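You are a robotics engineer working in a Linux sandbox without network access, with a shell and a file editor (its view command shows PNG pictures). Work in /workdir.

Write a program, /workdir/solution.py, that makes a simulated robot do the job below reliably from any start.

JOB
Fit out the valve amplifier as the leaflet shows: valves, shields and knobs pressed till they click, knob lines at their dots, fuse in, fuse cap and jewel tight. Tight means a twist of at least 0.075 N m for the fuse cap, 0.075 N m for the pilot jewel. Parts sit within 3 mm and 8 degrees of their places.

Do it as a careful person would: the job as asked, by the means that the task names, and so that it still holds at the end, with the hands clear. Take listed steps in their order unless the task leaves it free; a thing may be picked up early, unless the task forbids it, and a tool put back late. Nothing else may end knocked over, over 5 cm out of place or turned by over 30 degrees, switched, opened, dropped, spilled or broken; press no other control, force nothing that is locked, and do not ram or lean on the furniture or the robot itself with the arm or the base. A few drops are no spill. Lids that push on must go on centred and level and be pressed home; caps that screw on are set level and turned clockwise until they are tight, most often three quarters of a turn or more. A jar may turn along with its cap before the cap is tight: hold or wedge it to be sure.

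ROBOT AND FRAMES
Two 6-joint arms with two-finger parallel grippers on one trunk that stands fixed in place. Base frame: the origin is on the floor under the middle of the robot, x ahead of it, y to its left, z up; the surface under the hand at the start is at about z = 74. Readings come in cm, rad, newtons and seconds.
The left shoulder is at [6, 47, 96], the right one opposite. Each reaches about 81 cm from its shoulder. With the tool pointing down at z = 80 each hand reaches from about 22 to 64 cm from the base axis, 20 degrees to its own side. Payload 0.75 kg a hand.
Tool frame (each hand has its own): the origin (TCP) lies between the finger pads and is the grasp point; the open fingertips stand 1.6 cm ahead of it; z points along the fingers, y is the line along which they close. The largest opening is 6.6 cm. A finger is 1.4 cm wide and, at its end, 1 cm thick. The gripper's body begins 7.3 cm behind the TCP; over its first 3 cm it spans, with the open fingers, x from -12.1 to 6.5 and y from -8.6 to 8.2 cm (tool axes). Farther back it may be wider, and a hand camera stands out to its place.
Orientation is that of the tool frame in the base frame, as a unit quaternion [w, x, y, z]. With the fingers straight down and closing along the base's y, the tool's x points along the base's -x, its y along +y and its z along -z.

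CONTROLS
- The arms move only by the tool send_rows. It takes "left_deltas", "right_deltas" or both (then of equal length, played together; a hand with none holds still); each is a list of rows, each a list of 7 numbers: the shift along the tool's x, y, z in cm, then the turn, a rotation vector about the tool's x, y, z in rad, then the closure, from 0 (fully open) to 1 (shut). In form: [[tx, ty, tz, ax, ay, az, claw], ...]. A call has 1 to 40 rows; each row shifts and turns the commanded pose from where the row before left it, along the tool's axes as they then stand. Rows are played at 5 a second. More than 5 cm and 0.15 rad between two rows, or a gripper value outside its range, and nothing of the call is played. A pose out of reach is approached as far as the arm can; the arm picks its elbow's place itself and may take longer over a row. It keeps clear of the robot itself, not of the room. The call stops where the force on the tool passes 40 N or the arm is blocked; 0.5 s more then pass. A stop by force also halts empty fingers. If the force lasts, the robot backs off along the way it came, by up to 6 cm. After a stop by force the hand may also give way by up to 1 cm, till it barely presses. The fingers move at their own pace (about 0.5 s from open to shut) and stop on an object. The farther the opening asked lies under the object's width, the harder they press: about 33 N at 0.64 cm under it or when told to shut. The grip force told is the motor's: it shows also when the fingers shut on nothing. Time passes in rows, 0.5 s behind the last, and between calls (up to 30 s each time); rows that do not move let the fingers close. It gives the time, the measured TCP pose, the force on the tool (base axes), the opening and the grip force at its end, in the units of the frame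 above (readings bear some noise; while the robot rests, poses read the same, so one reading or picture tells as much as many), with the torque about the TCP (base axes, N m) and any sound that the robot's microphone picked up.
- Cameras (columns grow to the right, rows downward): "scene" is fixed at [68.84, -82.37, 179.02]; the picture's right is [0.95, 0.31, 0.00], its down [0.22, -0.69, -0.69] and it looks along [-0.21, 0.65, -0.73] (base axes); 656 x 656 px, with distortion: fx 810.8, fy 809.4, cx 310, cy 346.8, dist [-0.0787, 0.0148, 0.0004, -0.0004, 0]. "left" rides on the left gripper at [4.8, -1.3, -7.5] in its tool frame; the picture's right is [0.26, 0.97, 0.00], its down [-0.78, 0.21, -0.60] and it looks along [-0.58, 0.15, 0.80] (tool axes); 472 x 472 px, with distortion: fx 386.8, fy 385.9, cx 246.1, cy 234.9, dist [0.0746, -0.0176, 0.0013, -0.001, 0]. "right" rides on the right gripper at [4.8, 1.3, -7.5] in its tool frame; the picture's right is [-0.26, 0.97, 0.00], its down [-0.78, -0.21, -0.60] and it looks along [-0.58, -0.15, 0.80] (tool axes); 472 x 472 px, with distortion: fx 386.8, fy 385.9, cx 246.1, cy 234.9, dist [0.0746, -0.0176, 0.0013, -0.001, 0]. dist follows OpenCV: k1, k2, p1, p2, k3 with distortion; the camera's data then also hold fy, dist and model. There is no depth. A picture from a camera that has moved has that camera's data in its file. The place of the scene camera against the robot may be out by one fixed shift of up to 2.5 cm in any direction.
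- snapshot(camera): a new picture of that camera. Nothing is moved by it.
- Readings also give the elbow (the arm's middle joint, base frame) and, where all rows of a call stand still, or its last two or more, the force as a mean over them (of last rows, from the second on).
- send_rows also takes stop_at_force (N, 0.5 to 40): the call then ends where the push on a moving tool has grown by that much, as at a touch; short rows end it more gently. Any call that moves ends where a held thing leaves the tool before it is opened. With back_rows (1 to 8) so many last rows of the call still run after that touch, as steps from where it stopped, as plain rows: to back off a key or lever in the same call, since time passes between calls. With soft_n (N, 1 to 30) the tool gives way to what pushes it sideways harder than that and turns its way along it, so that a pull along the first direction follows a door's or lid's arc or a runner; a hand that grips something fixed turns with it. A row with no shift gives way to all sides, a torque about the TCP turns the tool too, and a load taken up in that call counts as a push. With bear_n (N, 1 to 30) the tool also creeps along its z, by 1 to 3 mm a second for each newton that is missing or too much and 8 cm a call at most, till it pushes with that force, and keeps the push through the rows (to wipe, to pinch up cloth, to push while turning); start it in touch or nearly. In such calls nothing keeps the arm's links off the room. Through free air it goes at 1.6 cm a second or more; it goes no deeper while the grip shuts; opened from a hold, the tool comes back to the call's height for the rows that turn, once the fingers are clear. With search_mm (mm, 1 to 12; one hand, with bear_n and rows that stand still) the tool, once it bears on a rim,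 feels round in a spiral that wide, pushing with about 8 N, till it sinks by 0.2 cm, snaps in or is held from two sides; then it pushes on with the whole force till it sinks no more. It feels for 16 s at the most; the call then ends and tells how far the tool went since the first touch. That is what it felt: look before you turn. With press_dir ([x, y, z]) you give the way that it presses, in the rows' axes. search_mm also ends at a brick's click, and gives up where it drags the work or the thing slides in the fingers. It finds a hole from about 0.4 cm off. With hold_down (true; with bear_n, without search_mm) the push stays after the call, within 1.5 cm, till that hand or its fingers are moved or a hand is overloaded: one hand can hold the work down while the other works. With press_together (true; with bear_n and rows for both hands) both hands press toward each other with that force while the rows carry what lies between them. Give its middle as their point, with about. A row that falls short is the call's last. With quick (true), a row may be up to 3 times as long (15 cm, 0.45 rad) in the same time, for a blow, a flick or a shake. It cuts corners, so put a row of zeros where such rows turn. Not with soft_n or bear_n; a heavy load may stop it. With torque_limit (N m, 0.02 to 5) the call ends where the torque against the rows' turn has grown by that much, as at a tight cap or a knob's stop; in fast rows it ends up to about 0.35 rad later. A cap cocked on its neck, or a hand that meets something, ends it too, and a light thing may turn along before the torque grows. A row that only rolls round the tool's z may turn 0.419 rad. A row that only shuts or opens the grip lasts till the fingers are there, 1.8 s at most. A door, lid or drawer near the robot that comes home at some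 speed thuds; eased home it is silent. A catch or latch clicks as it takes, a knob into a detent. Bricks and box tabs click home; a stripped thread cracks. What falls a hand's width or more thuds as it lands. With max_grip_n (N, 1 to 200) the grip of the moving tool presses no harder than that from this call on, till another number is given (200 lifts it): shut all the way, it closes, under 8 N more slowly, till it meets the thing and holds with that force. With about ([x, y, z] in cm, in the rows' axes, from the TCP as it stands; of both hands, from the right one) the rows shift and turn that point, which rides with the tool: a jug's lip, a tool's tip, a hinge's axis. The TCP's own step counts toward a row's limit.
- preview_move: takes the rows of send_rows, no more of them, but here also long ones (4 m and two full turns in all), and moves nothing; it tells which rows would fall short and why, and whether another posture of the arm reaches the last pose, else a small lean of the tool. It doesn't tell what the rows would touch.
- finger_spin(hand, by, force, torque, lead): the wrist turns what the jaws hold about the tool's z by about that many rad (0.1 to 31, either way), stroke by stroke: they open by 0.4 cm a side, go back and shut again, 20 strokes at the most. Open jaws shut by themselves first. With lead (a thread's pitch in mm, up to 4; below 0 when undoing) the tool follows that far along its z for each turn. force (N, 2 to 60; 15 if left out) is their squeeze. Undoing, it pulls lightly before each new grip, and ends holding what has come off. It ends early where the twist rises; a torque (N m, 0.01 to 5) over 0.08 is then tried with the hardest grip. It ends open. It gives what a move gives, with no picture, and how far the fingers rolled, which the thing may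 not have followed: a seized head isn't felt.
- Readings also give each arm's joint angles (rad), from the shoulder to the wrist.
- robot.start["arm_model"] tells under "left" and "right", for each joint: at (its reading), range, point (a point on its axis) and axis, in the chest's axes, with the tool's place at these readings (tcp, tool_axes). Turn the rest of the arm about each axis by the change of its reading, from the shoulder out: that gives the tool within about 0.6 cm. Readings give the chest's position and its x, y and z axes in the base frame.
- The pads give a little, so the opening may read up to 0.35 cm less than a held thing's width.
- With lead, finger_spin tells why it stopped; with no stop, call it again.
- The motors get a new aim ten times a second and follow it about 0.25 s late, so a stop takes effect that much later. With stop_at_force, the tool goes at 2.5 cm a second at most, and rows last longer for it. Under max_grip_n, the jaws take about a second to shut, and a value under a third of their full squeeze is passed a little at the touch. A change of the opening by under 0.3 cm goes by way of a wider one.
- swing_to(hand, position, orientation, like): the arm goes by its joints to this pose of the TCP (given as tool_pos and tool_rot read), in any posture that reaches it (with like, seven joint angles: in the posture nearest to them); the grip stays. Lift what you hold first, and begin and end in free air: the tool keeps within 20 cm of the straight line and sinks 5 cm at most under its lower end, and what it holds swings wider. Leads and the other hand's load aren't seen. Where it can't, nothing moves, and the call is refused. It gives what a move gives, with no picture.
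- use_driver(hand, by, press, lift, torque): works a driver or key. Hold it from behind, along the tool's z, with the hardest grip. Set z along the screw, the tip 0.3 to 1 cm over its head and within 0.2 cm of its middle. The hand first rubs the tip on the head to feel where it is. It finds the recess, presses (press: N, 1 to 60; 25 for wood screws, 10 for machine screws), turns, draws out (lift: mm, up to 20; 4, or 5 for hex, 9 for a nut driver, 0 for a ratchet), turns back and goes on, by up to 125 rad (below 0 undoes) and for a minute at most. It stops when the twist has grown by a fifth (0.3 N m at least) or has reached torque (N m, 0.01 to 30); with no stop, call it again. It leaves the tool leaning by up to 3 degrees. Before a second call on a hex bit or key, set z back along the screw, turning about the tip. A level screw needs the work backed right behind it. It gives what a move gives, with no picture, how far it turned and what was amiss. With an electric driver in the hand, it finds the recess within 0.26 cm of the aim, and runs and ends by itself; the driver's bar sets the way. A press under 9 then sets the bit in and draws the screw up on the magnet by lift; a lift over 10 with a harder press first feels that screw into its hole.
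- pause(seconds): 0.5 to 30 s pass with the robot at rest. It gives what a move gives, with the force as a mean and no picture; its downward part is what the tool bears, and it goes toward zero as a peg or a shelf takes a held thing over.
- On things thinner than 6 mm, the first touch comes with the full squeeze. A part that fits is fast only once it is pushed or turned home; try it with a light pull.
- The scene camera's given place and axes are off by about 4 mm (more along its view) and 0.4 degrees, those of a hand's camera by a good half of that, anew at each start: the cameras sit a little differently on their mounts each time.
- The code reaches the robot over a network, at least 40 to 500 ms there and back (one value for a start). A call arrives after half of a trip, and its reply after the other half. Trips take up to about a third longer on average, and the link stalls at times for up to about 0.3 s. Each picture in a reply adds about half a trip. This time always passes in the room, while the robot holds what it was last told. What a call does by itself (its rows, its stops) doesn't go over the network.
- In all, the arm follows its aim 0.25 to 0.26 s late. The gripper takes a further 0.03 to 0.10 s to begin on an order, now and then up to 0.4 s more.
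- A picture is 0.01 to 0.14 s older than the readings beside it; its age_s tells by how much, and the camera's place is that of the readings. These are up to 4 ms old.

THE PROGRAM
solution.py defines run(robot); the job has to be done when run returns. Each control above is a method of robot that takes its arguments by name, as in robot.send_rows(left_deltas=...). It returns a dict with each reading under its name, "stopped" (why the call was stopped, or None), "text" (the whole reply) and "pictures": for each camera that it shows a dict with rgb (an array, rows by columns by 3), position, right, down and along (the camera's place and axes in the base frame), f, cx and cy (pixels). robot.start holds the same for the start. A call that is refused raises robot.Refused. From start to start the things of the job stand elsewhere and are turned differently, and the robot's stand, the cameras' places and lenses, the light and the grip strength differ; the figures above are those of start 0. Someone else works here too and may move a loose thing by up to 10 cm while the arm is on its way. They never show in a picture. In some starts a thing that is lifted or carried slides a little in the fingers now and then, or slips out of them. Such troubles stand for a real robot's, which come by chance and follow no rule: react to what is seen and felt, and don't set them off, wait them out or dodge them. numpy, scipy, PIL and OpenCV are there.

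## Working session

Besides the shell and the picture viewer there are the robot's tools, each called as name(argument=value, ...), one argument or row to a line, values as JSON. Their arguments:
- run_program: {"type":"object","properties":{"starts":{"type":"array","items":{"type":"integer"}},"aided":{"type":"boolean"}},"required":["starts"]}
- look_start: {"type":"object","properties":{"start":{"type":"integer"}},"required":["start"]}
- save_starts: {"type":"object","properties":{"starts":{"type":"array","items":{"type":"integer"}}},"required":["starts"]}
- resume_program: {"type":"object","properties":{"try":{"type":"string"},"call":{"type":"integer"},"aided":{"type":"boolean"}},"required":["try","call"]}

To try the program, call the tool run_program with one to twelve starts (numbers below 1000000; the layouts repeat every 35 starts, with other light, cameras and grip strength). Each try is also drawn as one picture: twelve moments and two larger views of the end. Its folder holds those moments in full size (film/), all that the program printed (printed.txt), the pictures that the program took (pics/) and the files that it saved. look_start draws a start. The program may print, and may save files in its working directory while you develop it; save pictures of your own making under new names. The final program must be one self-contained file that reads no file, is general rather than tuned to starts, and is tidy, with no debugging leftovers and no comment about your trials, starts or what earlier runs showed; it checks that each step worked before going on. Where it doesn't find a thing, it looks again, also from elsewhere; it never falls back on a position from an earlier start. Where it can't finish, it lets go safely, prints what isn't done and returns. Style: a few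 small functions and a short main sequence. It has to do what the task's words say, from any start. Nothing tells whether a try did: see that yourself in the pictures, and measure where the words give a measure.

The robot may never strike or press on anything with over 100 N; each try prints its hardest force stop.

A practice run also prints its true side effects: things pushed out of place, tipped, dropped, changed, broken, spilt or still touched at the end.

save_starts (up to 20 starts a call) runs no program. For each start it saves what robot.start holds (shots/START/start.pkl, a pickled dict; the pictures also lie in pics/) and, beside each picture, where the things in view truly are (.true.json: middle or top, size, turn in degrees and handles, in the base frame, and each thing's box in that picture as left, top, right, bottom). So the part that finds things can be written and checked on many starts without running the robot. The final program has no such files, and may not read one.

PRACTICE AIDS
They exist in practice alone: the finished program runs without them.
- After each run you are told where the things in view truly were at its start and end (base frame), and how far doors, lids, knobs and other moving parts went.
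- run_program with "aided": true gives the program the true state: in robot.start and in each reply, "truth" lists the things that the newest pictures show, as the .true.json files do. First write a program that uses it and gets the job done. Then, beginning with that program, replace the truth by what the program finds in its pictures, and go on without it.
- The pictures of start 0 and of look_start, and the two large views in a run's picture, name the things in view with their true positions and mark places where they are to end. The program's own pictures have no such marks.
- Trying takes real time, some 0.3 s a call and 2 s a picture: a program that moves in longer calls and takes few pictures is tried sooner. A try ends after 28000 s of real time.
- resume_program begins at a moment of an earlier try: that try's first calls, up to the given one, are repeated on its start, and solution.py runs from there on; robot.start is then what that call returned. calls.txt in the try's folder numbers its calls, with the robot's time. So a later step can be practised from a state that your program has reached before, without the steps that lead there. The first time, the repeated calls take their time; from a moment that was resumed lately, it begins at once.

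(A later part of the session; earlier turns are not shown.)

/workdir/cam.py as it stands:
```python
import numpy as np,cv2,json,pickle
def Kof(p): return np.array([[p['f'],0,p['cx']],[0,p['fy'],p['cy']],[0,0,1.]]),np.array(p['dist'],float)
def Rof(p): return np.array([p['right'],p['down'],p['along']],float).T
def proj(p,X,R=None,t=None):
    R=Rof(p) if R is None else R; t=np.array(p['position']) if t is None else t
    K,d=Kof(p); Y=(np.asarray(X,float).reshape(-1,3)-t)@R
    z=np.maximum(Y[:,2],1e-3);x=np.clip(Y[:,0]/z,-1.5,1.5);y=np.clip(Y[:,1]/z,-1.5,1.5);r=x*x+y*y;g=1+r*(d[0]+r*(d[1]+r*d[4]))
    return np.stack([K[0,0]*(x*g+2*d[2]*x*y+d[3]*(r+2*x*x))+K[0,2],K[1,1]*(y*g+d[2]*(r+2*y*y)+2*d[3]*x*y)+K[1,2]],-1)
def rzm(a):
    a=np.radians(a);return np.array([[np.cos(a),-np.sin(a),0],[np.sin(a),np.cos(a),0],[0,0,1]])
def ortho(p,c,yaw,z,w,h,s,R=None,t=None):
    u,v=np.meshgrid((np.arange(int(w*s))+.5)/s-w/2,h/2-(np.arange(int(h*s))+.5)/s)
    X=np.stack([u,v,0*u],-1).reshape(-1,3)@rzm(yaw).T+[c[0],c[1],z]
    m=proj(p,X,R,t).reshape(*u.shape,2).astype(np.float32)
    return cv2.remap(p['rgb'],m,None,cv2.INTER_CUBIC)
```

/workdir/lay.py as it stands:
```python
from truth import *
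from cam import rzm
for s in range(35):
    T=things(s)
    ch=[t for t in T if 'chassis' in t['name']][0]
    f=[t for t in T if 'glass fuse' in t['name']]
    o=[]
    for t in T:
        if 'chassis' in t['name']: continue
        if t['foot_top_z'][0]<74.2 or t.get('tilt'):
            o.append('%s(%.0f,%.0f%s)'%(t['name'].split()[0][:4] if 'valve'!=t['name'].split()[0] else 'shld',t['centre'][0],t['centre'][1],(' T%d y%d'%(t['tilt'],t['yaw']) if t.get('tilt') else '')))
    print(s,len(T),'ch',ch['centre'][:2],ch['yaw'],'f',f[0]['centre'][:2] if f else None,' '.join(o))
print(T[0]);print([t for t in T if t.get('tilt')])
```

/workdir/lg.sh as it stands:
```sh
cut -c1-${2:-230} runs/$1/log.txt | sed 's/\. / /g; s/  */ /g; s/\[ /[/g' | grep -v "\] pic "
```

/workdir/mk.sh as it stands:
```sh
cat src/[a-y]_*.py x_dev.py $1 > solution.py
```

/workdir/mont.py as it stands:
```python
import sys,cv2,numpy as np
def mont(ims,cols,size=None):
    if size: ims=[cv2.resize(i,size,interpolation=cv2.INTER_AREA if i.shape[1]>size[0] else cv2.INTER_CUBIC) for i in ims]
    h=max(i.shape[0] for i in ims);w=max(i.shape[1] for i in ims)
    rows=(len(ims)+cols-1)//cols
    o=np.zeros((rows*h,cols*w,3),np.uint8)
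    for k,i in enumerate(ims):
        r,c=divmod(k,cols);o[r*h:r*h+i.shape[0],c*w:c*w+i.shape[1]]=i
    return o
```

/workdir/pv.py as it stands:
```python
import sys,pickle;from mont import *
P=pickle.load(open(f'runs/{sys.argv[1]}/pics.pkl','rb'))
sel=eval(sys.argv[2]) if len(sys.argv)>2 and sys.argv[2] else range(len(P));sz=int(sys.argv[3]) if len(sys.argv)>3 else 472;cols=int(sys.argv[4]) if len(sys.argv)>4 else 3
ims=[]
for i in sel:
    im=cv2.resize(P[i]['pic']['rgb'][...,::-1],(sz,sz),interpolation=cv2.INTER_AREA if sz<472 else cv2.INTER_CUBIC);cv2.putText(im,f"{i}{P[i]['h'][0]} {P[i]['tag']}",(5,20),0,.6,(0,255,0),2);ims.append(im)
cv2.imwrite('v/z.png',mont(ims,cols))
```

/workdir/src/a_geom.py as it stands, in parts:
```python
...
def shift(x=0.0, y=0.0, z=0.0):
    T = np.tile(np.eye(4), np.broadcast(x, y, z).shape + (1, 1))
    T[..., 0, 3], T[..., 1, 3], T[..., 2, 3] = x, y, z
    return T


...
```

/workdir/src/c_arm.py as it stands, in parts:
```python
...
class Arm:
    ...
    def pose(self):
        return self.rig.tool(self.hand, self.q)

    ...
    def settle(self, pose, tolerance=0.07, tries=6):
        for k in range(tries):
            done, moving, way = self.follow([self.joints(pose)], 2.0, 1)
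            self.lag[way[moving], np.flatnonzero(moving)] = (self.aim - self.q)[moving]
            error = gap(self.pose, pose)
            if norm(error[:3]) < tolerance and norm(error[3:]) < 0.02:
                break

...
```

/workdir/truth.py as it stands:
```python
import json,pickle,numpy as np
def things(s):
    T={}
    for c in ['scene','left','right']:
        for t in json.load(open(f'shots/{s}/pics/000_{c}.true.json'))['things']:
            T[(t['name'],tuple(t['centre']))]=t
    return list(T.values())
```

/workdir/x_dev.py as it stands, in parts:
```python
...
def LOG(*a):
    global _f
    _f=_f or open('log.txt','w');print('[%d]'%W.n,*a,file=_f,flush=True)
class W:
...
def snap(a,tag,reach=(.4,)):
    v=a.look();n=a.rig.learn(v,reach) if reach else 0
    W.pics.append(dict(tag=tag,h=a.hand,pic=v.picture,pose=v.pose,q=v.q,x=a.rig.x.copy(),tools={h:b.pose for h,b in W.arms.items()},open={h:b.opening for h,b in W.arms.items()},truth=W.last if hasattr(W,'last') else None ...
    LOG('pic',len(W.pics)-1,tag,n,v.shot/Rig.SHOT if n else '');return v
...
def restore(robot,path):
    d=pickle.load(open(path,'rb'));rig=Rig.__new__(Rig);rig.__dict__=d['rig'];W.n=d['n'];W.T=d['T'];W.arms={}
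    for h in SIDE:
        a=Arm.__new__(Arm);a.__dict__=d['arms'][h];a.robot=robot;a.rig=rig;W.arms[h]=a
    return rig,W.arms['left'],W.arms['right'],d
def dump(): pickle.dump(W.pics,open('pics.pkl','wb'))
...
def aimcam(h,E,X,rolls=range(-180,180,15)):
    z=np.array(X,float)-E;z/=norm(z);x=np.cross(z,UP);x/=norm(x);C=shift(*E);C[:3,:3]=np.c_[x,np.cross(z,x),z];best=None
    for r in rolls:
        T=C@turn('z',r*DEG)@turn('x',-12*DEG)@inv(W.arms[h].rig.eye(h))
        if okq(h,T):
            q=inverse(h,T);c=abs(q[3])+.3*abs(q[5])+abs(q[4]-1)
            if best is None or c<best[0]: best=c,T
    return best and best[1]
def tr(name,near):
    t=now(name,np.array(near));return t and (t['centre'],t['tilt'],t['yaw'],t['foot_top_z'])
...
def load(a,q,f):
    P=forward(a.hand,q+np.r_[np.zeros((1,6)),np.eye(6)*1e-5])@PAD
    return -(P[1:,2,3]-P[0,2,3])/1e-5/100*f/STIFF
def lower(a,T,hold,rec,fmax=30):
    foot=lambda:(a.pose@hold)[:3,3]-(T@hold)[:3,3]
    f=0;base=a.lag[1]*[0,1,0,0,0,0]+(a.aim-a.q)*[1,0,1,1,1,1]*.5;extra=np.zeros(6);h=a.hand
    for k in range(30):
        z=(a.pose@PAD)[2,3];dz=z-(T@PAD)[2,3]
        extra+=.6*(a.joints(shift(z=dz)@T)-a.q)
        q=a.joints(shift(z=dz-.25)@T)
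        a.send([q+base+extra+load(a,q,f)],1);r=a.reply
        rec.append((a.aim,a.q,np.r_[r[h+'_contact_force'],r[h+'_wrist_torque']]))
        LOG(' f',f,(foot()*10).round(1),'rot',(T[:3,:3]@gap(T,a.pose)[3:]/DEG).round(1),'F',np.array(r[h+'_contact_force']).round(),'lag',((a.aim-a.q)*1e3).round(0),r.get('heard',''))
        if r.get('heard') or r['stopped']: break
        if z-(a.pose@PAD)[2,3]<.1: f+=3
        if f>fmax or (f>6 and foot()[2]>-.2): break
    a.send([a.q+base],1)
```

View /workdir/start0/pics/000_scene.png

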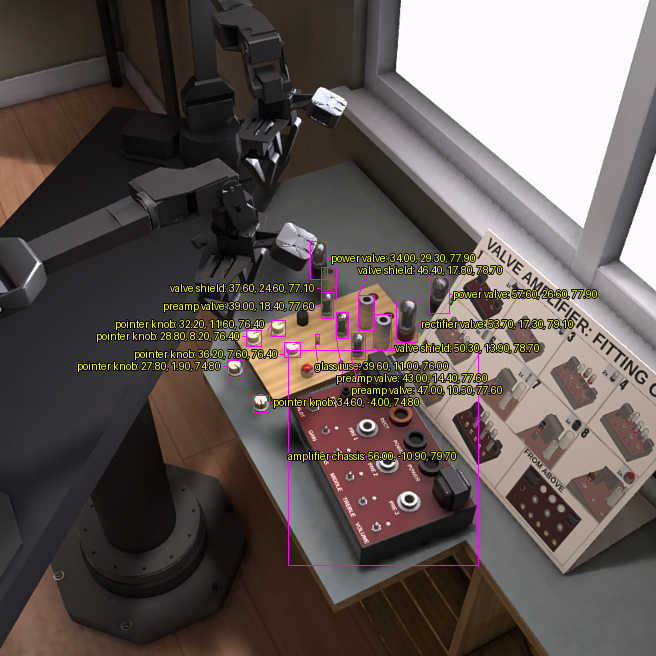

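```bash
cd /workdir && python pv.py 015_start1 "[0,1,2,3]" 600 2 && python lay.py | cut -c1-260
```

```text
0 16 ch [56.0, -10.9] -50.0 f [39.6, 11.0] powe(34,29) powe(58,27) shld(38,25) poin(28,2) poin(35,-4)
1 16 ch [56.4, -23.4] -48.0 f [39.6, -3.1] rect(60,8) powe(42,23) shld(37,16) poin(26,-9 T87 y122)
2 16 ch [59.4, -26.3] -46.0 f [43.1, -6.6] powe(49,19) powe(56,11) prea(44,13) poin(35,-19) poin(38,-21) poin(30,-2)
3 16 ch [56.3, -4.1] -46.0 f [39.6, 18.1] rect(57,20) prea(42,36) poin(26,19) poin(30,1) poin(27,23)
4 16 ch [62.6, -18.5] -51.0 f None rect(70,13) powe(59,25 T92 y-35) powe(65,18) shld(64,0) poin(34,-5)
5 16 ch [61.0, -13.7] -47.0 f [43.1, 7.5] rect(66,19 T92 y-41) powe(54,28) shld(42,24) poin(33,-4) poin(39,-7)
6 16 ch [64.1, -15.1] -47.0 f [46.7, 4.0] powe(46,22) prea(41,16) poin(33,-7) poin(42,-10) poin(33,9)
7 16 ch [58.9, -20.7] -44.0 f [46.7, 4.0] rect(70,14 T91 y119) powe(48,25) prea(40,20) poin(33,7) poin(34,-4) poin(37,-8) poin(35,14)
8 16 ch [59.4, -21.9] -44.0 f [43.1, 0.4] rect(65,8) powe(68,14) poin(30,4) poin(34,-10) poin(37,-14)
9 16 ch [63.7, -8.4] -46.0 f [46.7, 11.0] powe(44,28) prea(38,27) poin(35,-3) poin(35,15)
10 16 ch [55.0, -11.1] -53.0 f [39.6, 11.0] rect(62,23 T91 y-41) shld(60,9)
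11 16 ch [64.5, -8.5] -43.0 f [46.7, 11.0] rect(67,12) powe(49,33) powe(73,24) prea(45,26) poin(33,3 T180 y-22) poin(34,-1) poin(38,-4)
12 16 ch [62.7, -16.1] -43.0 f [46.7, 4.0] rect(68,17 T91 y-50) powe(48,24) prea(40,20) poin(34,-6) poin(42,-15) poin(34,7)
13 16 ch [55.3, -18.2] -45.0 f [39.6, 4.0] rect(63,5) powe(52,22) shld(55,0)
14 16 ch [58.1, -23.1] -48.0 f [39.6, -3.1] rect(61,9 T91 y-53) powe(42,19) shld(36,13) poin(24,-8 T90 y106) poin(31,-15 T87 y-35) poin(41,-19 T180 y-92)
15 16 ch [54.7, -11.8] -39.0 f [39.6, 11.0] rect(63,11 T88 y46) powe(40,31) powe(67,22) prea(35,24) poin(28,1)
16 16 ch [58.4, -14.1] -49.0 f [43.1, 7.5] rect(67,17 T91 y106) powe(49,32 T91 y1) prea(41,28) poin(30,-2) poin(34,-8) poin(31,13)
17 16 ch [58.3, -13.1] -45.0 f [43.1, 7.5] rect(65,12) powe(56,24) powe(63,21 T92 y142) prea(60,5) poin(29,8 T87 y-138) poin(36,-5)
18 16 ch [61.8, -19.0] -50.0 f [46.7, 4.0] prea(34,17) shld(43,21) poin(33,-7) poin(39,-8)
19 16 ch [53.2, -19.0] -49.0 f [39.6, 4.0] rect(62,9) powe(45,29 T91 y8) poin(25,5) poin(30,-7)
20 16 ch [59.7, -26.3] -45.0 f [46.7, -3.1] rect(65,-3) powe(58,18 T92 y120) powe(65,12 T92 y-50) poin(34,-14) poin(38,-18 T180 y-3) poin(33,3)
21 16 ch [62.2, -11.0] -55.0 f [43.1, 7.5] powe(51,31) powe(65,24) shld(38,23) poin(30,1 T87 y147) poin(37,-7) poin(32,12)
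22 16 ch [58.9, -14.0] -45.0 f [43.1, 7.5] rect(68,11) shld(62,2) poin(30,-3) poin(40,-13)
23 16 ch [57.1, -9.4] -40.0 f [39.6, 11.0] powe(50,35 T92 y147) prea(30,25) shld(39,27) poin(27,3 T90 y142) poin(29,-0) poin(35,-4) poin(29,16)
24 16 ch [66.9, -13.8] -40.0 f [46.7, 4.0] powe(43,21) powe(66,13) prea(38,15) poin(33,-4) poin(38,-11) poin(34,9)
25 16 ch [63.9, -15.3] -45.0 f [46.7, 4.0] prea(43,22) poin(32,-6) poin(36,-7) poin(40,-13 T180 y88) poin(34,10)
26 16 ch [66.2, -15.1] -57.0 f [46.7, 4.0] shld(44,22) poin(32,3) poin(34,-6) poin(38,-10) poin(35,10)
27 16 ch [57.8, -21.7] -43.0 f [43.1, 0.4] powe(44,24) powe(59,19 T92 y-49) shld(40,16) poin(31,-6 T87 y-42) poin(32,-13 T180 y-50) poin(32,7)
28 16 ch [63.0, -16.6] -50.0 f [46.7, 4.0] rect(74,12) powe(55,26) shld(43,20) poin(29,4 T180 y-73) poin(34,-4) poin(39,-8) poin(36,11)
29 16 ch [61.5, -12.8] -44.0 f [46.7, 11.0] rect(66,14) powe(54,32) powe(61,30 T92 y-46) prea(40,27) poin(33,13) poin(34,2) poin(41,-4) poin(32,17)
30 16 ch [57.9, -16.3] -46.0 f [39.6, 4.0] rect(62,12) poin(27,6) poin(30,10)
31 16 ch [63.8, -10.8] -44.0 f [43.1, 7.5] rect(67,19 T91 y113) powe(50,27) powe(59,24 T92 y131) prea(37,20) shld(42,25) poin(28,2) poin(31,-3) poin(38,-8)
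32 16 ch [54.2, -12.8] -45.0 f [39.6, 11.0] rect(58,16) powe(50,30) shld(39,27) poin(32,0) poin(34,-4 T88 y128) poin(25,15)
33 16 ch [55.9, -18.6] -44.0 f [39.6, 4.0] rect(58,8) prea(38,20) poin(24,2 T87 y117) poin(30,-8) poin(33,-13)
34 16 ch [58.2, -9.3] -47.0 f [39.6, 11.0] rect(64,18) powe(38,32 T92 y43) powe(67,24) shld(39,26) poin(29,0 T90 y-53) poin(32,-4)
{'name': 'amplifier chassis', 'centre': [58.2, -9.3, 79.7], 'size': [28.0, 18.0, 11.4], 'yaw': -47.0, 'tilt': 0, 'foot_top_z': [74.0, 85.4], 'box': [153, 123, 432, 413]}
[{'name': 'power valve', 'centre': [38.5, 31.5, 75.6], 'size': [3.2, 3.2, 7.9], 'yaw': 43.0, 'tilt': 92, 'foot_top_z': [73.2, 77.9]}, {'name': 'pointer knob', 'centre': [29.0, 0.0, 75.0], 'size': [2.2, 2.2, 1.7], 'yaw': -53.0, 'tilt': 90, 'foot_top_z': [73.6, 
```

View /workdir/v/z.png

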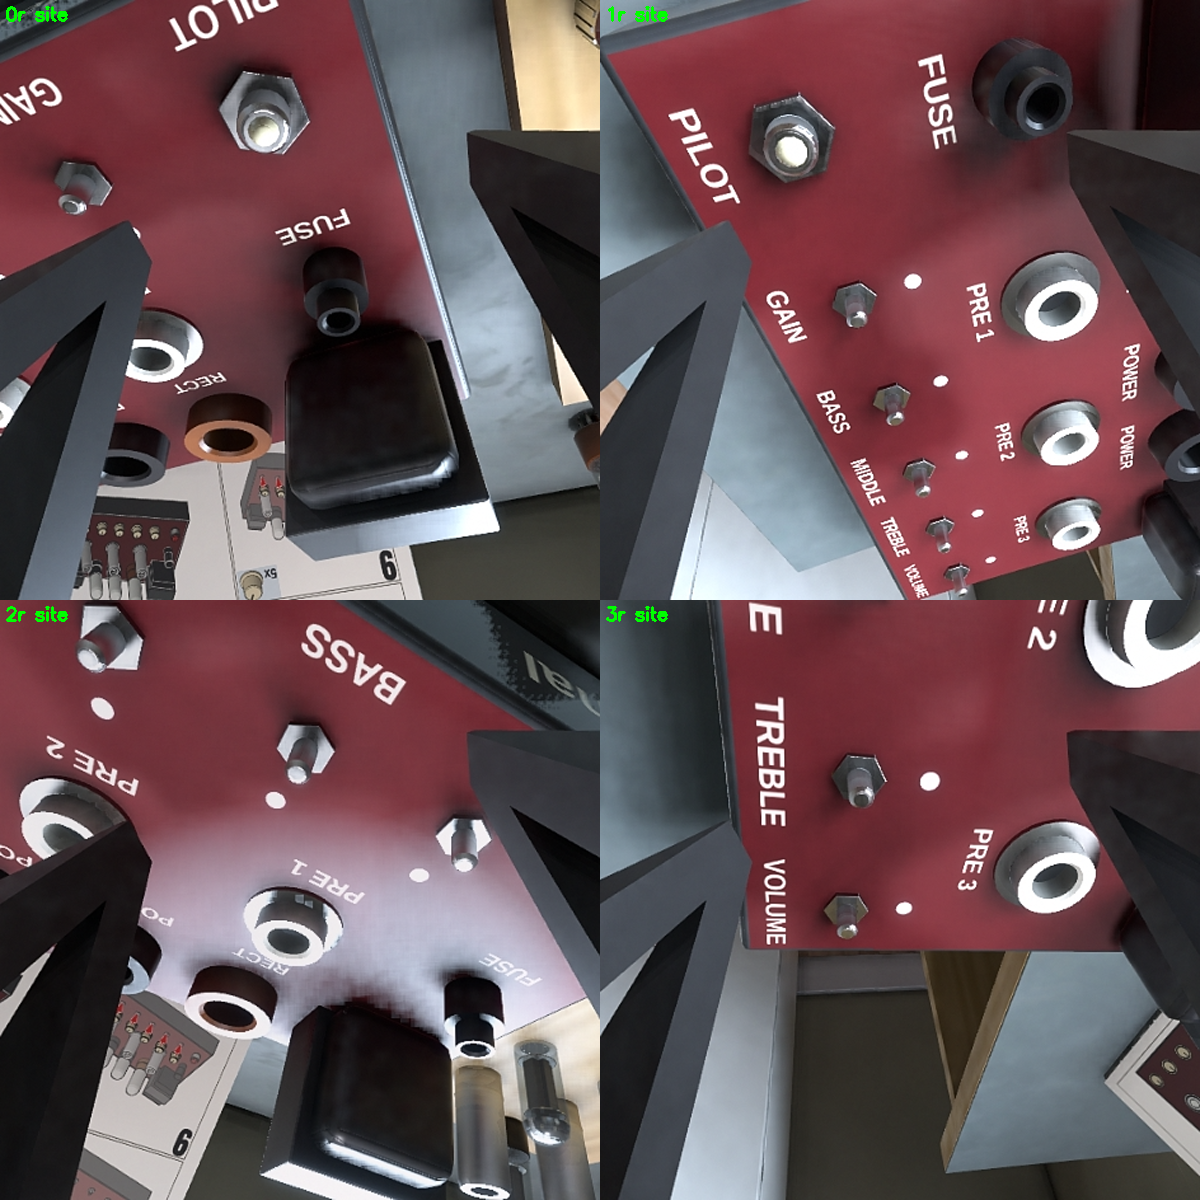

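```bash
cd /workdir && sh lg.sh 016_start1 200 | sed -n 1,200p | awk '/preamp \[/,/glass fuse/' ; python pv.py 016_start1 "" 300 5; python - <<'E'
import pickle
P=pickle.load(open('/workdir/runs/016_start1/pics.pkl','rb'))
print([(i,p['tag'],p['n']) for i,p in enumerate(P)])
E
```

```text
[108] preamp [46.9 -3.8 77.6] 74.9 80.4
[122] gripped p [-0.17 -0.14 -0.88] [-0 -0.11 0.05] F [-2.1 -3.7 3.3] T [-0.07 0.22 -0.01] o 1.91 33.5 lag [-0 6 -3 2 -0 -1.]
[127] truth [53.7, -20.1, 83.9] 4 mine [53.73 -20.04 84.06]
[130] above p [0.12 0.09 3.91] [0.17 0.09 0 ] F [-10.7 -4.9 1.5] T [-0.1 0.03 0.02] o 1.93 33.1 lag [-1 6 -6 -4 -1 4.]
[130] checkpoint preamp
[131] f 0 [0.4 -0.5 1.7] rot [-0.1 0.1 0 ] F [-11 -6 1.] lag [1 5 0 -6 -4 7.] 
[132] f 0 [0.1 -0.6 1.2] rot [-0.1 0.2 0.1] F [-5 -3 2.] lag [2 7 4 -7 -12 9.] 
[133] f 3 [-0.1 -0.7 -1.8] rot [-0.1 0.3 0.1] F [-6 -4 3.] lag [3 8 9 -9 -5 12.] 
[134] f 3 [0.5 0.5 -3.1] rot [0.1 -0 -0 ] F [3 1 10.] lag [3 10 11 -10 -6 11.] 
[135] f 3 [0.5 0.5 -3.3] rot [0.1 -0 -0 ] F [2 1 8.] lag [3 11 13 -11 -8 11.] 
[136] f 6 [0.9 0.3 -3.8] rot [0.1 -0.2 -0 ] F [6 4 10.] lag [3 16 17 -12 3 12.] 
[137] f 9 [-0.1 0.3 -4.1] rot [0 -0 -0.2] F [0 1 9.] lag [2 23 21 -8 8 5.] 
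[138] f 12 [-0.9 0.2 -4.9] rot [-0.2 0.1 -0.2] F [6 3 12.] lag [-0 29 26 -4 11 -1.] 
[139] EXTRA {'heard': 'snap'}
[139] f 15 [-2.1 -0.5 -8 ] rot [-0.3 0.3 0.5] F [13 9 15.] lag [-0 33 27 -8 17 11.] snap
[141] ([53.6, -20.1, 82.7], 1, -64.0, [79.9, 85.5]) [53.74 -20.15 80.67]
[145] shield [50.2 -0.5 78.7] 75.6 81.8
[156] gripped p [-0.98 -1.14 -1.44] [-0.09 0.16 -0.16] F [4.9 7.3 7.4] T [-0.34 0.36 0.02] o 2.6 32.8 lag [-2 8 0 4 6 -0.]
[161] truth [53.7, -20.2, 89.2] 0 mine [53.67 -20.17 89.27]
[175] above p [0.16 -0.1 4.44] [0.04 -0.03 -0.17] F [-0.5 0.9 -7.2] T [0.23 -0.24 0 ] o 2.6 33.1 lag [-3 -31 -8 -1 -0 -2.]
[175] checkpoint shield
[176] f 0 [-0.6 -0.3 0 ] rot [0 0.3 0.1] F [-6 -2 4.] lag [0 5 -3 -6 -1 4.] 
[177] f 0 [0.8 0.4 -1.2] rot [0.1 0.1 -0 ] F [-2 -0 4.] lag [1 8 4 -8 -10 4.] 
[178] f 0 [1.1 0.5 -1.1] rot [0.1 -0 -0 ] F [-4 -1 8.] lag [1 8 8 -9 -12 5.] 
[179] f 3 [1.9 0.4 -1.4] rot [-0 -0.3 -0.2] F [6 4 11.] lag [0 12 15 -1 -1 -5.] 
[180] f 6 [2.1 0.5 -1.5] rot [0.3 -0.3 0 ] F [10 6 12.] lag [3 18 18 -9 13 4.] 
[182] ([53.9, -20.1, 83.7], 1, -62.0, [80.6, 86.8]) [53.74 -20.16 80.7 ]
[186] glass fuse [39.5 -3.3 76 ] 74.4 77.6
[(0, 'pre', 67), (1, 'above', 83), (2, 'in', 104), (3, 'pre', 108), (4, 'above', 127), (5, 'in', 141), (6, 'pre', 145), (7, 'above', 161), (8, 'in', 182), (9, 'pre', 186), (10, 'obs', 203), (11, 'above', 207), (12, 'in', 236), (13, 'pre', 240), (14, 'obs', 255), (15, 'above', 259), (16, 'in', 276)]
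```

```bash
cd /workdir && sed -i 's/def lower(a,T,hold,rec,fmax=30):/def lower(a,T,hold,rec,fmax=30,rim=-.2):/; s/(f>6 and foot()\[2\]>-.2)/(f>6 and foot()[2]>rim)/' x_dev.py && cat > e13.py <<'E'
def run(robot):
    robot=W(robot);rig,L,R,d=restore(robot,'/workdir/runs/016_start1/shield.ck');rec=[];T,S,hold=d['G'],d['S'],d['hold']
    try:
        V=aimcam('left',S+[-14,10,8],S+[0,0,0])
        LOG(V is not None)
        for off,fmax in (((-.15,0),6),((-.3,0),6),((-.15,.15),6),((-.15,-.15),6),((-.15,0),27)):
            G=shift(*off)@T;R.settle(shift(z=.4)@G,.06,4);LOG('off',off)
            lower(R,G,hold,rec,fmax,9);snap(R,'in',None);LOG(tr('shield',S+[0,0,3]),tr('preamp',S+[0,0,2]),S)
            if (R.pose@hold)[2,3]<80.2: break
        lower(R,G,hold,rec,27,9);snap(R,'in',None);LOG(tr('shield',S+[0,0,3]),tr('preamp',S+[0,0,2]),S)
    finally: dump()
E
sh mk.sh e13.py
```

```text
(no output)
```

resume_program(
  try="016_start1",
  call=175,
  aided=true,
)

```text
start 1: the program ran to its end; ended at 252 s after 27 calls; force stops 2, the hardest at 50 N; side effects: amp chassis is still touched; amp shield2 is still touched; picture: runs/017_start1/film.png
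truly, at the start (base frame, cm): amplifier chassis middle [56.4, -23.4, 79.7], turned -48.0 degrees; glass fuse middle [39.6, -3.1, 76.0], turned -45.0 degrees; rectifier valve middle [59.9, 8.2, 78.6], turned -65.0 degrees; power valve middle [41.8, 23.2, 77.9], turned 86.0 degrees; power valve middle [49.8, 7.1, 78.4], turned -45.0 degrees; preamp valve middle [39.0, 4.2, 77.6], turned -45.0 degrees; valve shield middle [36.6, 15.6, 77.1], turned -166.0 degrees; preamp valve middle [43.0, 0.3, 77.6], turned -45.0 degrees; valve shield middle [46.4, 3.7, 78.7], turned -45.0 degrees; preamp valve middle [47.0, -3.7, 77.6], turned -45.0 degrees; valve shield middle [50.3, -0.3, 78.7], turned -45.0 degrees; pointer knob middle [26.4, -9.4, 75.0], turned 122.0 degrees; pointer knob middle [32.8, -9.9, 76.4], turned -45.0 degrees; pointer knob middle [36.8, -13.9, 76.4], turned -45.0 degrees; pointer knob middle [32.2, -2.5, 76.4], turned -45.0 degrees; pointer knob middle [36.2, -6.5, 76.4], turned -45.0 degrees
truly, at the end (base frame, cm): amplifier chassis middle [56.4, -23.4, 79.7], turned -48.0 degrees; rectifier valve middle [59.9, 8.2, 78.6], turned -65.0 degrees; power valve middle [41.8, 23.2, 77.9], turned 86.0 degrees; power valve middle [61.1, -20.1, 83.7], turned -72.0 degrees; preamp valve middle [39.0, 4.1, 77.6], turned -45.0 degrees; valve shield middle [36.6, 15.6, 77.1], turned -166.0 degrees; preamp valve middle [42.9, 0.1, 77.6], turned -45.0 degrees; valve shield middle [46.3, 3.5, 78.7], turned -45.0 degrees; preamp valve middle [56.9, -19.3, 81.0], turned -86.0 degrees; valve shield middle [52.2, -20.9, 82.9], turned -67.0 degrees; pointer knob middle [26.4, -9.4, 75.0], turned 122.0 degrees; pointer knob middle [32.7, -10.0, 76.4], turned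 -45.0 degrees; pointer knob middle [36.7, -14.0, 76.4], turned -45.0 degrees; pointer knob middle [36.1, -6.6, 76.4], turned -45.0 degrees; pilot jewel middle [40.1, -10.6, 76.6], turned -45.0 degrees; valve rack middle [41.2, -1.5, 74.8], turned -45.0 degrees
```

```bash
cd /workdir && sh lg.sh 017_start1 200
```

```text
[175] True
[179] off (-0.15, 0)
[180] f 0 [-2.1 -1.2 6.2] rot [-0.5 0.5 0.4] F [-9 -6 16.] lag [0 49 4 4 17 3.] 
[181] f 0 [-1.2 -1.7 5.2] rot [-0.4 0.5 0.2] F [-8 -5 23.] lag [2 57 13 4 -5 6.] 
[182] f 3 [0.5 -1.5 4.2] rot [-0.1 0 -0.1] F [-3 -3 29.] lag [4 63 16 6 6 4.] 
[183] f 6 [-1.1 -3.6 1.1] rot [-0.2 0.5 0.1] F [-6 -5 26.] lag [10 69 17 -4 9 17.] 
[184] f 6 [-3.4 -6.7 -7.3] rot [-0.7 1.3 -0.5] F [-7 -8 26.] lag [15 63 14 -1 -3 11.] 
[185] STOP stopped in row 2 (right hand): the force on the tool passed its limit at 42 N (the readings are from after the stop); the commanded pose is now the measured one
[185] f 6 [-2.8 -8.4 -11.8] rot [-0.8 0.9 -0.7] F [-5 -4 3.] lag [0 0 0 0 0 0.] 
[187] ([53.8, -20.8, 83.9], 34, -75.0, [80.4, 87.4]) ([57.0, -19.5, 80.9], 98, -76.0, [79.1, 82.7]) [53.74 -20.16 80.7 ]
[188] f 0 [2.4 -6.5 -21 ] rot [-0.4 0.4 -0.9] F [-14 -15 23.] lag [18 49 8 15 -26 -16.] 
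[189] f 0 [5.7 -4 -24.1] rot [0.2 -0.5 -0.1] F [-10 -14 25.] lag [26 53 12 7 -21 3.] 
[190] f 0 [6.3 -3.1 -25 ] rot [0.5 -0.8 -0.3] F [-5 -13 26.] lag [33 56 10 1 -9 9.] 
[191] f 3 [5.8 -3.5 -25.4] rot [0.1 -0.8 -0.2] F [-7 -16 22.] lag [38 62 15 7 5 10.] 
[192] f 6 [3.3 -3.2 -26.5] rot [-0.2 -0.4 -0.3] F [-2 -14 24.] lag [40 66 19 16 13 1.] 
[193] f 6 [1 -2.2 -27.8] rot [0 0.1 -0 ] F [-5 -14 24.] lag [43 67 19 6 9 13.] 
[194] f 6 [-0.6 -1.6 -28.8] rot [-0 0.4 -0.2] F [-8 -18 24.] lag [44 67 22 4 0 11.] 
[195] f 6 [-1.3 -0.8 -29.6] rot [-0 0.5 -0.3] F [-6 -17 27.] lag [44 68 22 3 -5 6.] 
[196] f 9 [-1.5 -1.2 -30.7] rot [-0.4 0.2 -0.1] F [-3 -14 31.] lag [42 75 25 13 -2 -1.] 
[197] f 9 [-1.9 -1 -31.5] rot [-0.3 0.3 0 ] F [-5 -15 30.] lag [41 78 23 13 -6 -1.] 
[198] f 12 [-3.5 -1.4 -37.1] rot [-0.5 0.7 0.2] F [-0 -14 31.] lag [40 77 25 15 -2 -0.] 
[199] f 12 [-6.9 -2.5 -52.8] rot [-0.8 1.6 -0.3] F [2 -12 27.] lag [38 60 24 16 -9 -10.] 
[200] STOP stopped in row 2 (right hand): the force on the tool passed its limit at 50 N (the readings are from after the stop); the commanded pose is now the measured one
[200] f 12 [-6.1 -2.5 -52.8] rot [-0.6 1 -0.2] F [-4 -3 4.] lag [0 0 0 0 0 0.] 
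[202] ([52.2, -20.9, 82.9], 66, -67.0, [80.2, 85.7]) ([56.9, -19.3, 81.0], 97, -86.0, [79.2, 82.7]) [53.74 -20.16 80.7 ]
```

```bash
cd /workdir && python - <<'E'
import pickle,cv2
from mont import mont
P=pickle.load(open('/workdir/runs/016_start1/pics.pkl','rb'));Q=pickle.load(open('/workdir/runs/017_start1/pics.pkl','rb'))
ims=[cv2.resize(p['pic']['rgb'][...,::-1],(472,472)) for p in (P[4],P[5],P[7],P[8],Q[0],Q[1])]
cv2.imwrite('v/z.png',mont(ims,3))
E
cat runs/017_start1/calls.txt | sed -n '158,190p' | cut -c1-200; ls runs/017_start1 runs/017_start1/film
```

```text
158 208.1 s send_rows
159 210.1 s send_rows
160 211.9 s send_rows
161 211.9 s snapshot
162 213.1 s send_rows
163 214.1 s send_rows
164 215.0 s send_rows
165 216.0 s send_rows
166 217.0 s send_rows
167 218.1 s send_rows
168 219.9 s send_rows
169 220.9 s send_rows
170 221.8 s send_rows
171 222.8 s send_rows
172 223.9 s send_rows
173 225.1 s send_rows
174 226.2 s send_rows
175 227.2 s send_rows
176 228.2 s send_rows
177 229.3 s send_rows
178 230.3 s send_rows
179 231.3 s send_rows
180 232.2 s send_rows
181 233.2 s send_rows
182 234.2 s send_rows
183 235.2 s send_rows
184 236.1 s send_rows
185 237.2 s send_rows
186 238.1 s send_rows
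187 238.2 s snapshot
188 239.2 s send_rows
189 240.2 s send_rows
190 241.2 s send_rows
runs/017_start1:
calls.txt
film
film.png
log.txt
pics
pics.pkl
printed.txt
solution.py

runs/017_start1/film:
00_97s.png
01_109s.png
02_115s.png
03_129s.png
04_144s.png
05_153s.png
06_171s.png
07_181s.png
08_201s.png
09_224s.png
10_236s.png
11_252s.png
```

View /workdir/v/z.png

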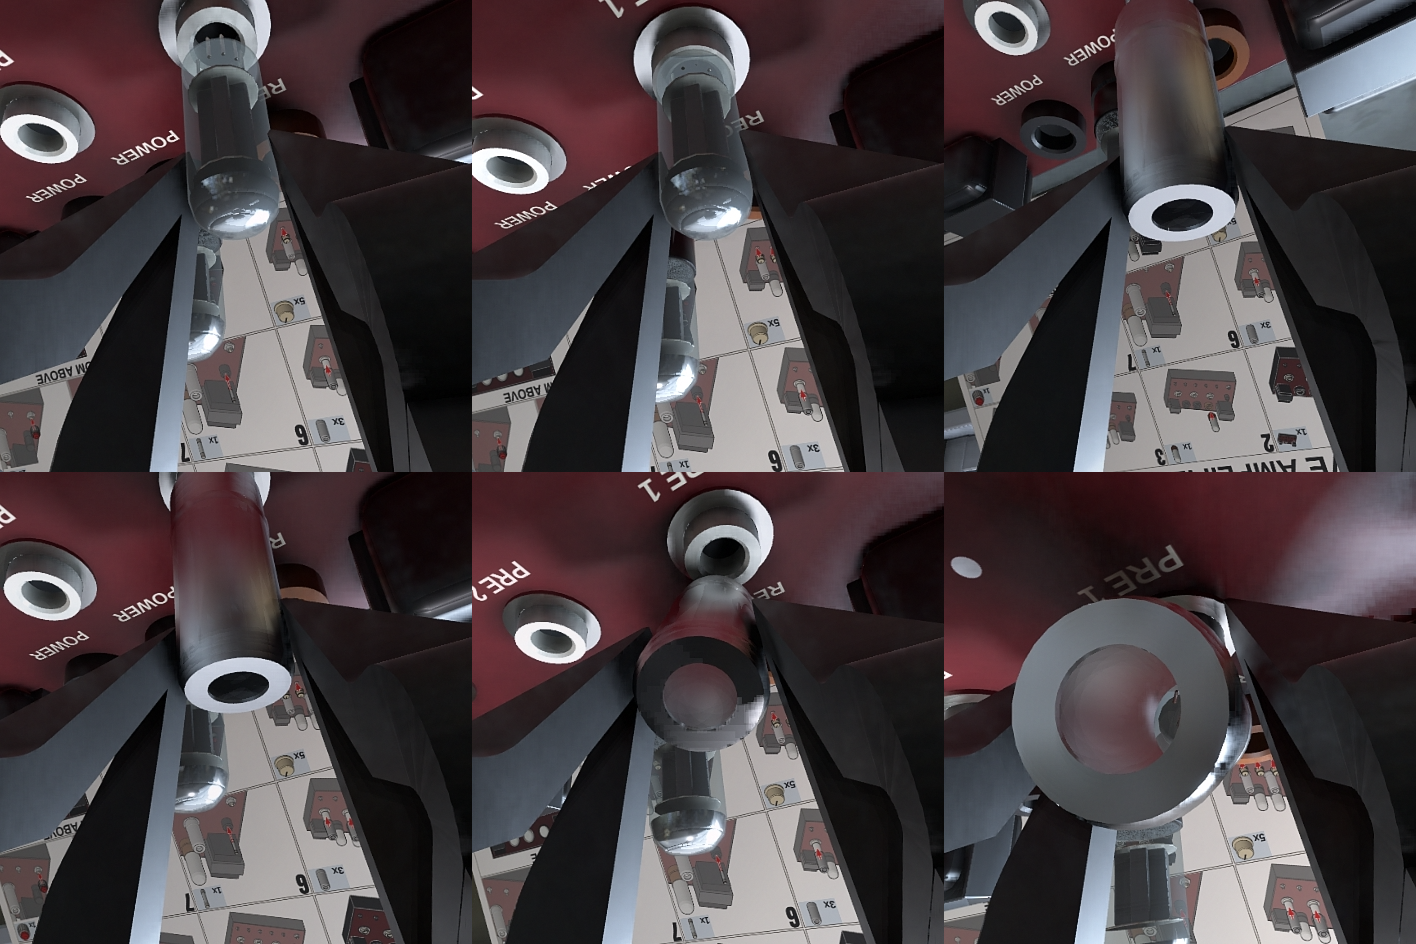

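View /workdir/runs/017_start1/film.png

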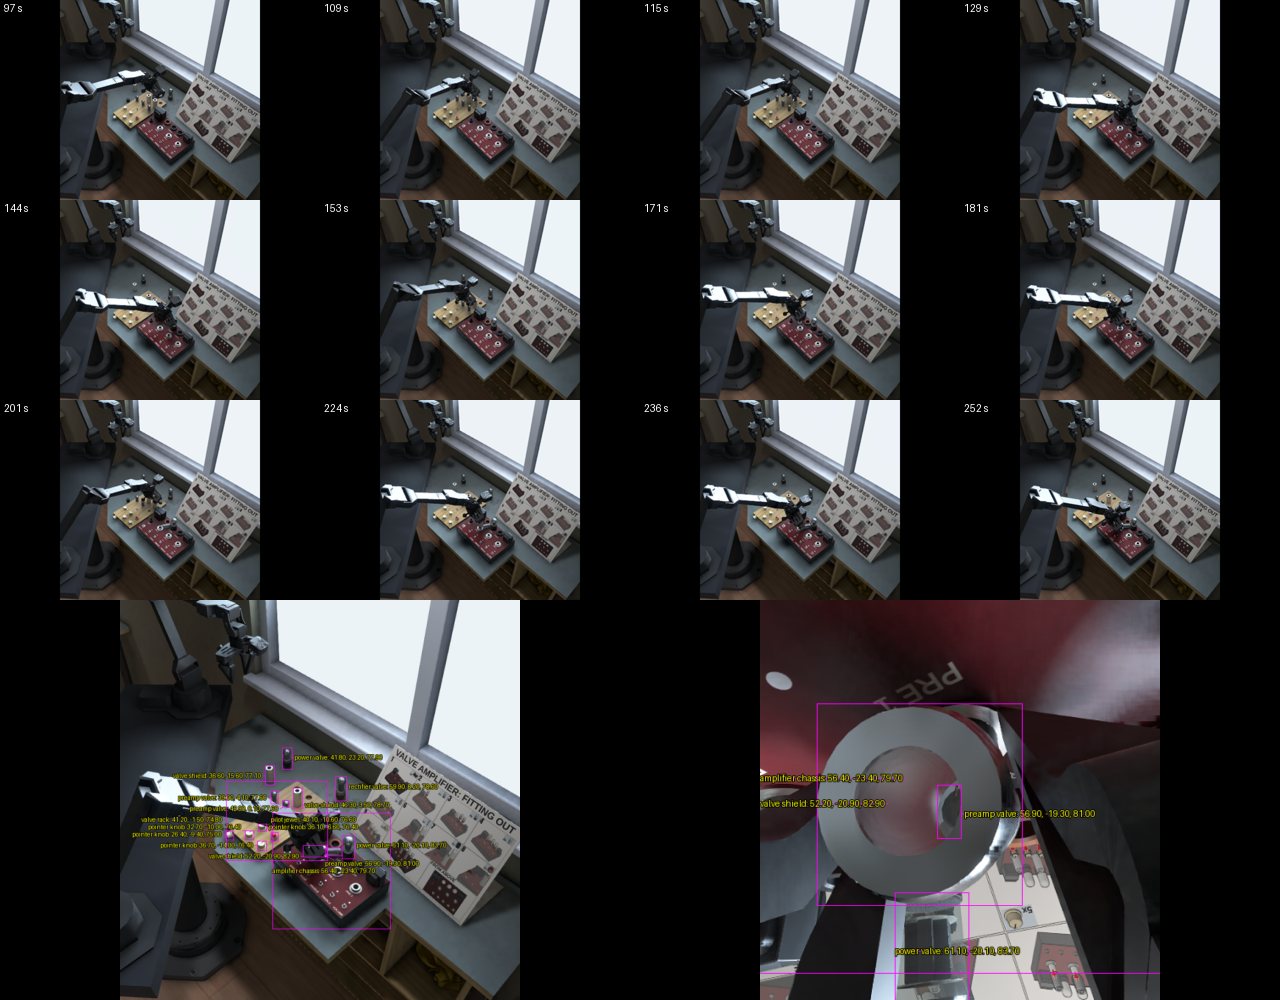

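```bash
cd /workdir && python - <<'E'
import cv2,glob
from mont import mont
ims=[]
for f in sorted(glob.glob('runs/017_start1/film/*.png'))[6:]+sorted(glob.glob('runs/016_start1/film/*.png'))[5:11]:
    im=cv2.imread(f);c=cv2.resize(im[330:500,290:460],(340,340),interpolation=cv2.INTER_CUBIC);cv2.putText(c,f[5:8]+f[-12:-4],(5,20),0,.6,(0,255,0),2);ims.append(c)
cv2.imwrite('v/z.png',mont(ims,4))
E
diff <(head -176 runs/016_start1/calls.txt) <(head -176 runs/017_start1/calls.txt) | head -20
```

```text
70c70
< 70 107.6 s send_rows
---
> 70 107.5 s send_rows
72,73c72,73
< 72 110.1 s send_rows
< 73 111.3 s send_rows
---
> 72 110.0 s send_rows
> 73 111.2 s send_rows
75,76c75,76
< 75 113.6 s send_rows
< 76 114.6 s send_rows
---
> 75 113.5 s send_rows
> 76 114.5 s send_rows
78c78
< 78 116.7 s send_rows
---
> 78 116.6 s send_rows
```

View /workdir/v/z.png

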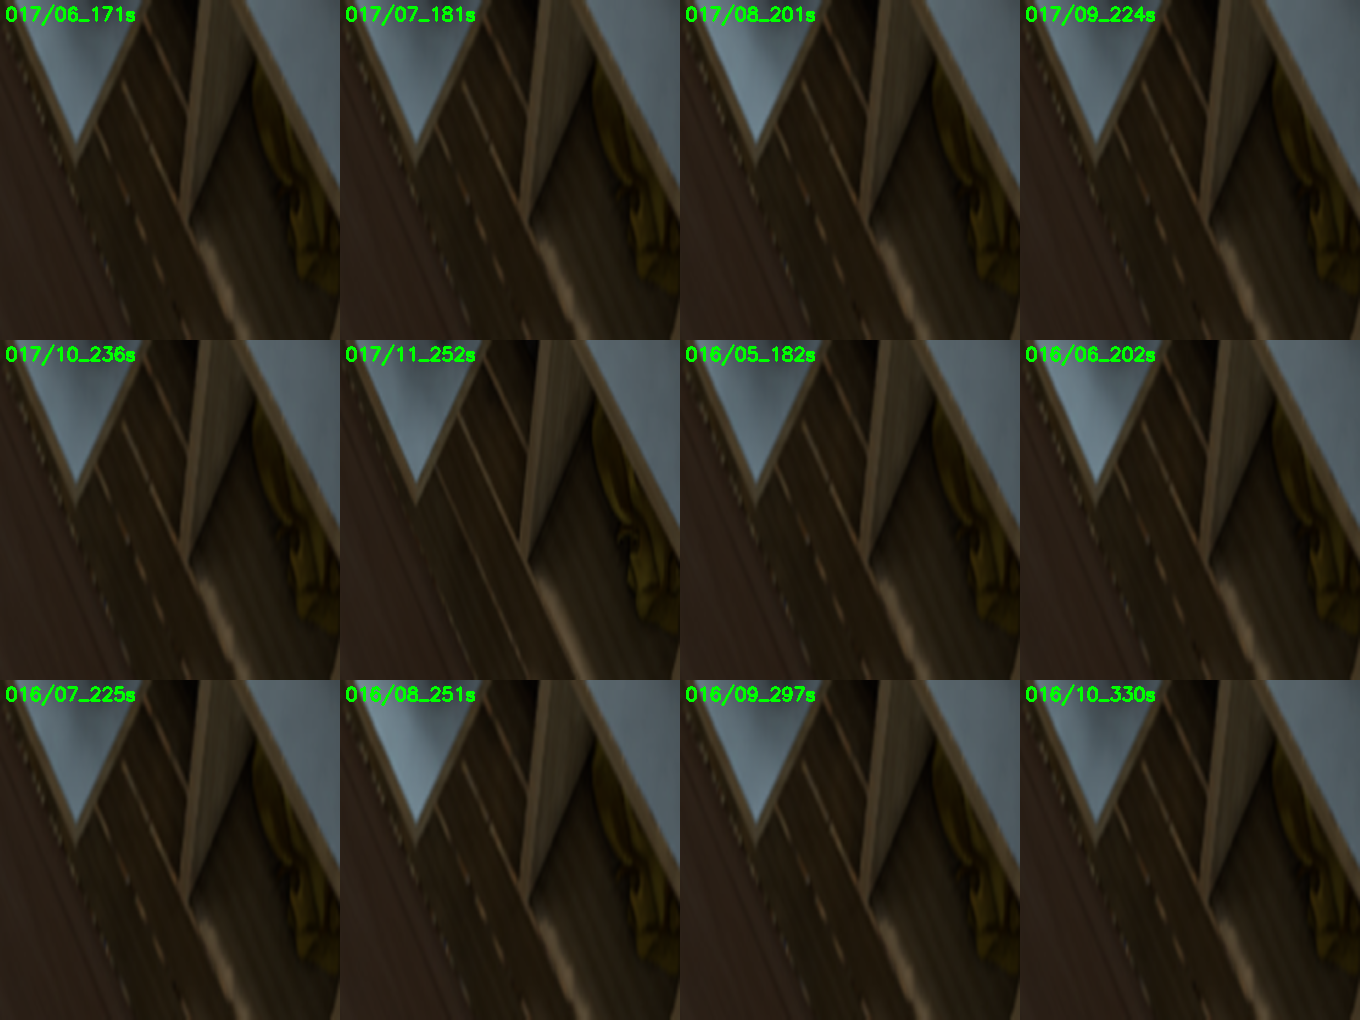

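```bash
cd /workdir && python - <<'E'
import cv2,glob
from mont import mont
ims=[]
for f in sorted(glob.glob('runs/017_start1/film/*.png'))[6:10]+sorted(glob.glob('runs/016_start1/film/*.png'))[5:9]:
    im=cv2.imread(f);h=im.shape[0];k=h/200;c=cv2.resize(im[int(90*k):int(150*k),int(75*k):int(135*k)],(300,300),interpolation=cv2.INTER_CUBIC);cv2.putText(c,f[5:8]+f[-12:-4],(5,20),0,.6,(0,255,0),2);ims.append(c)
cv2.imwrite('v/z.png',mont(ims,4));print(im.shape)
E
ls runs/017_start1/pics | head -30
```

```text
(400, 640, 3)
220_right.json
220_right.png
236_right.json
236_right.png
```

```bash
cd /workdir && python - <<'E'
import cv2,glob
from mont import mont
ims=[]
for f in sorted(glob.glob('runs/017_start1/film/*.png'))[6:10]+sorted(glob.glob('runs/016_start1/film/*.png'))[5:9]:
    im=cv2.imread(f);c=cv2.resize(im[180:300,270:390],(300,300),interpolation=cv2.INTER_CUBIC);cv2.putText(c,f[5:8]+f[-12:-4],(5,20),0,.6,(0,255,0),2);ims.append(c)
cv2.imwrite('v/z.png',mont(ims,4))
E
```

```text
(no output)
```

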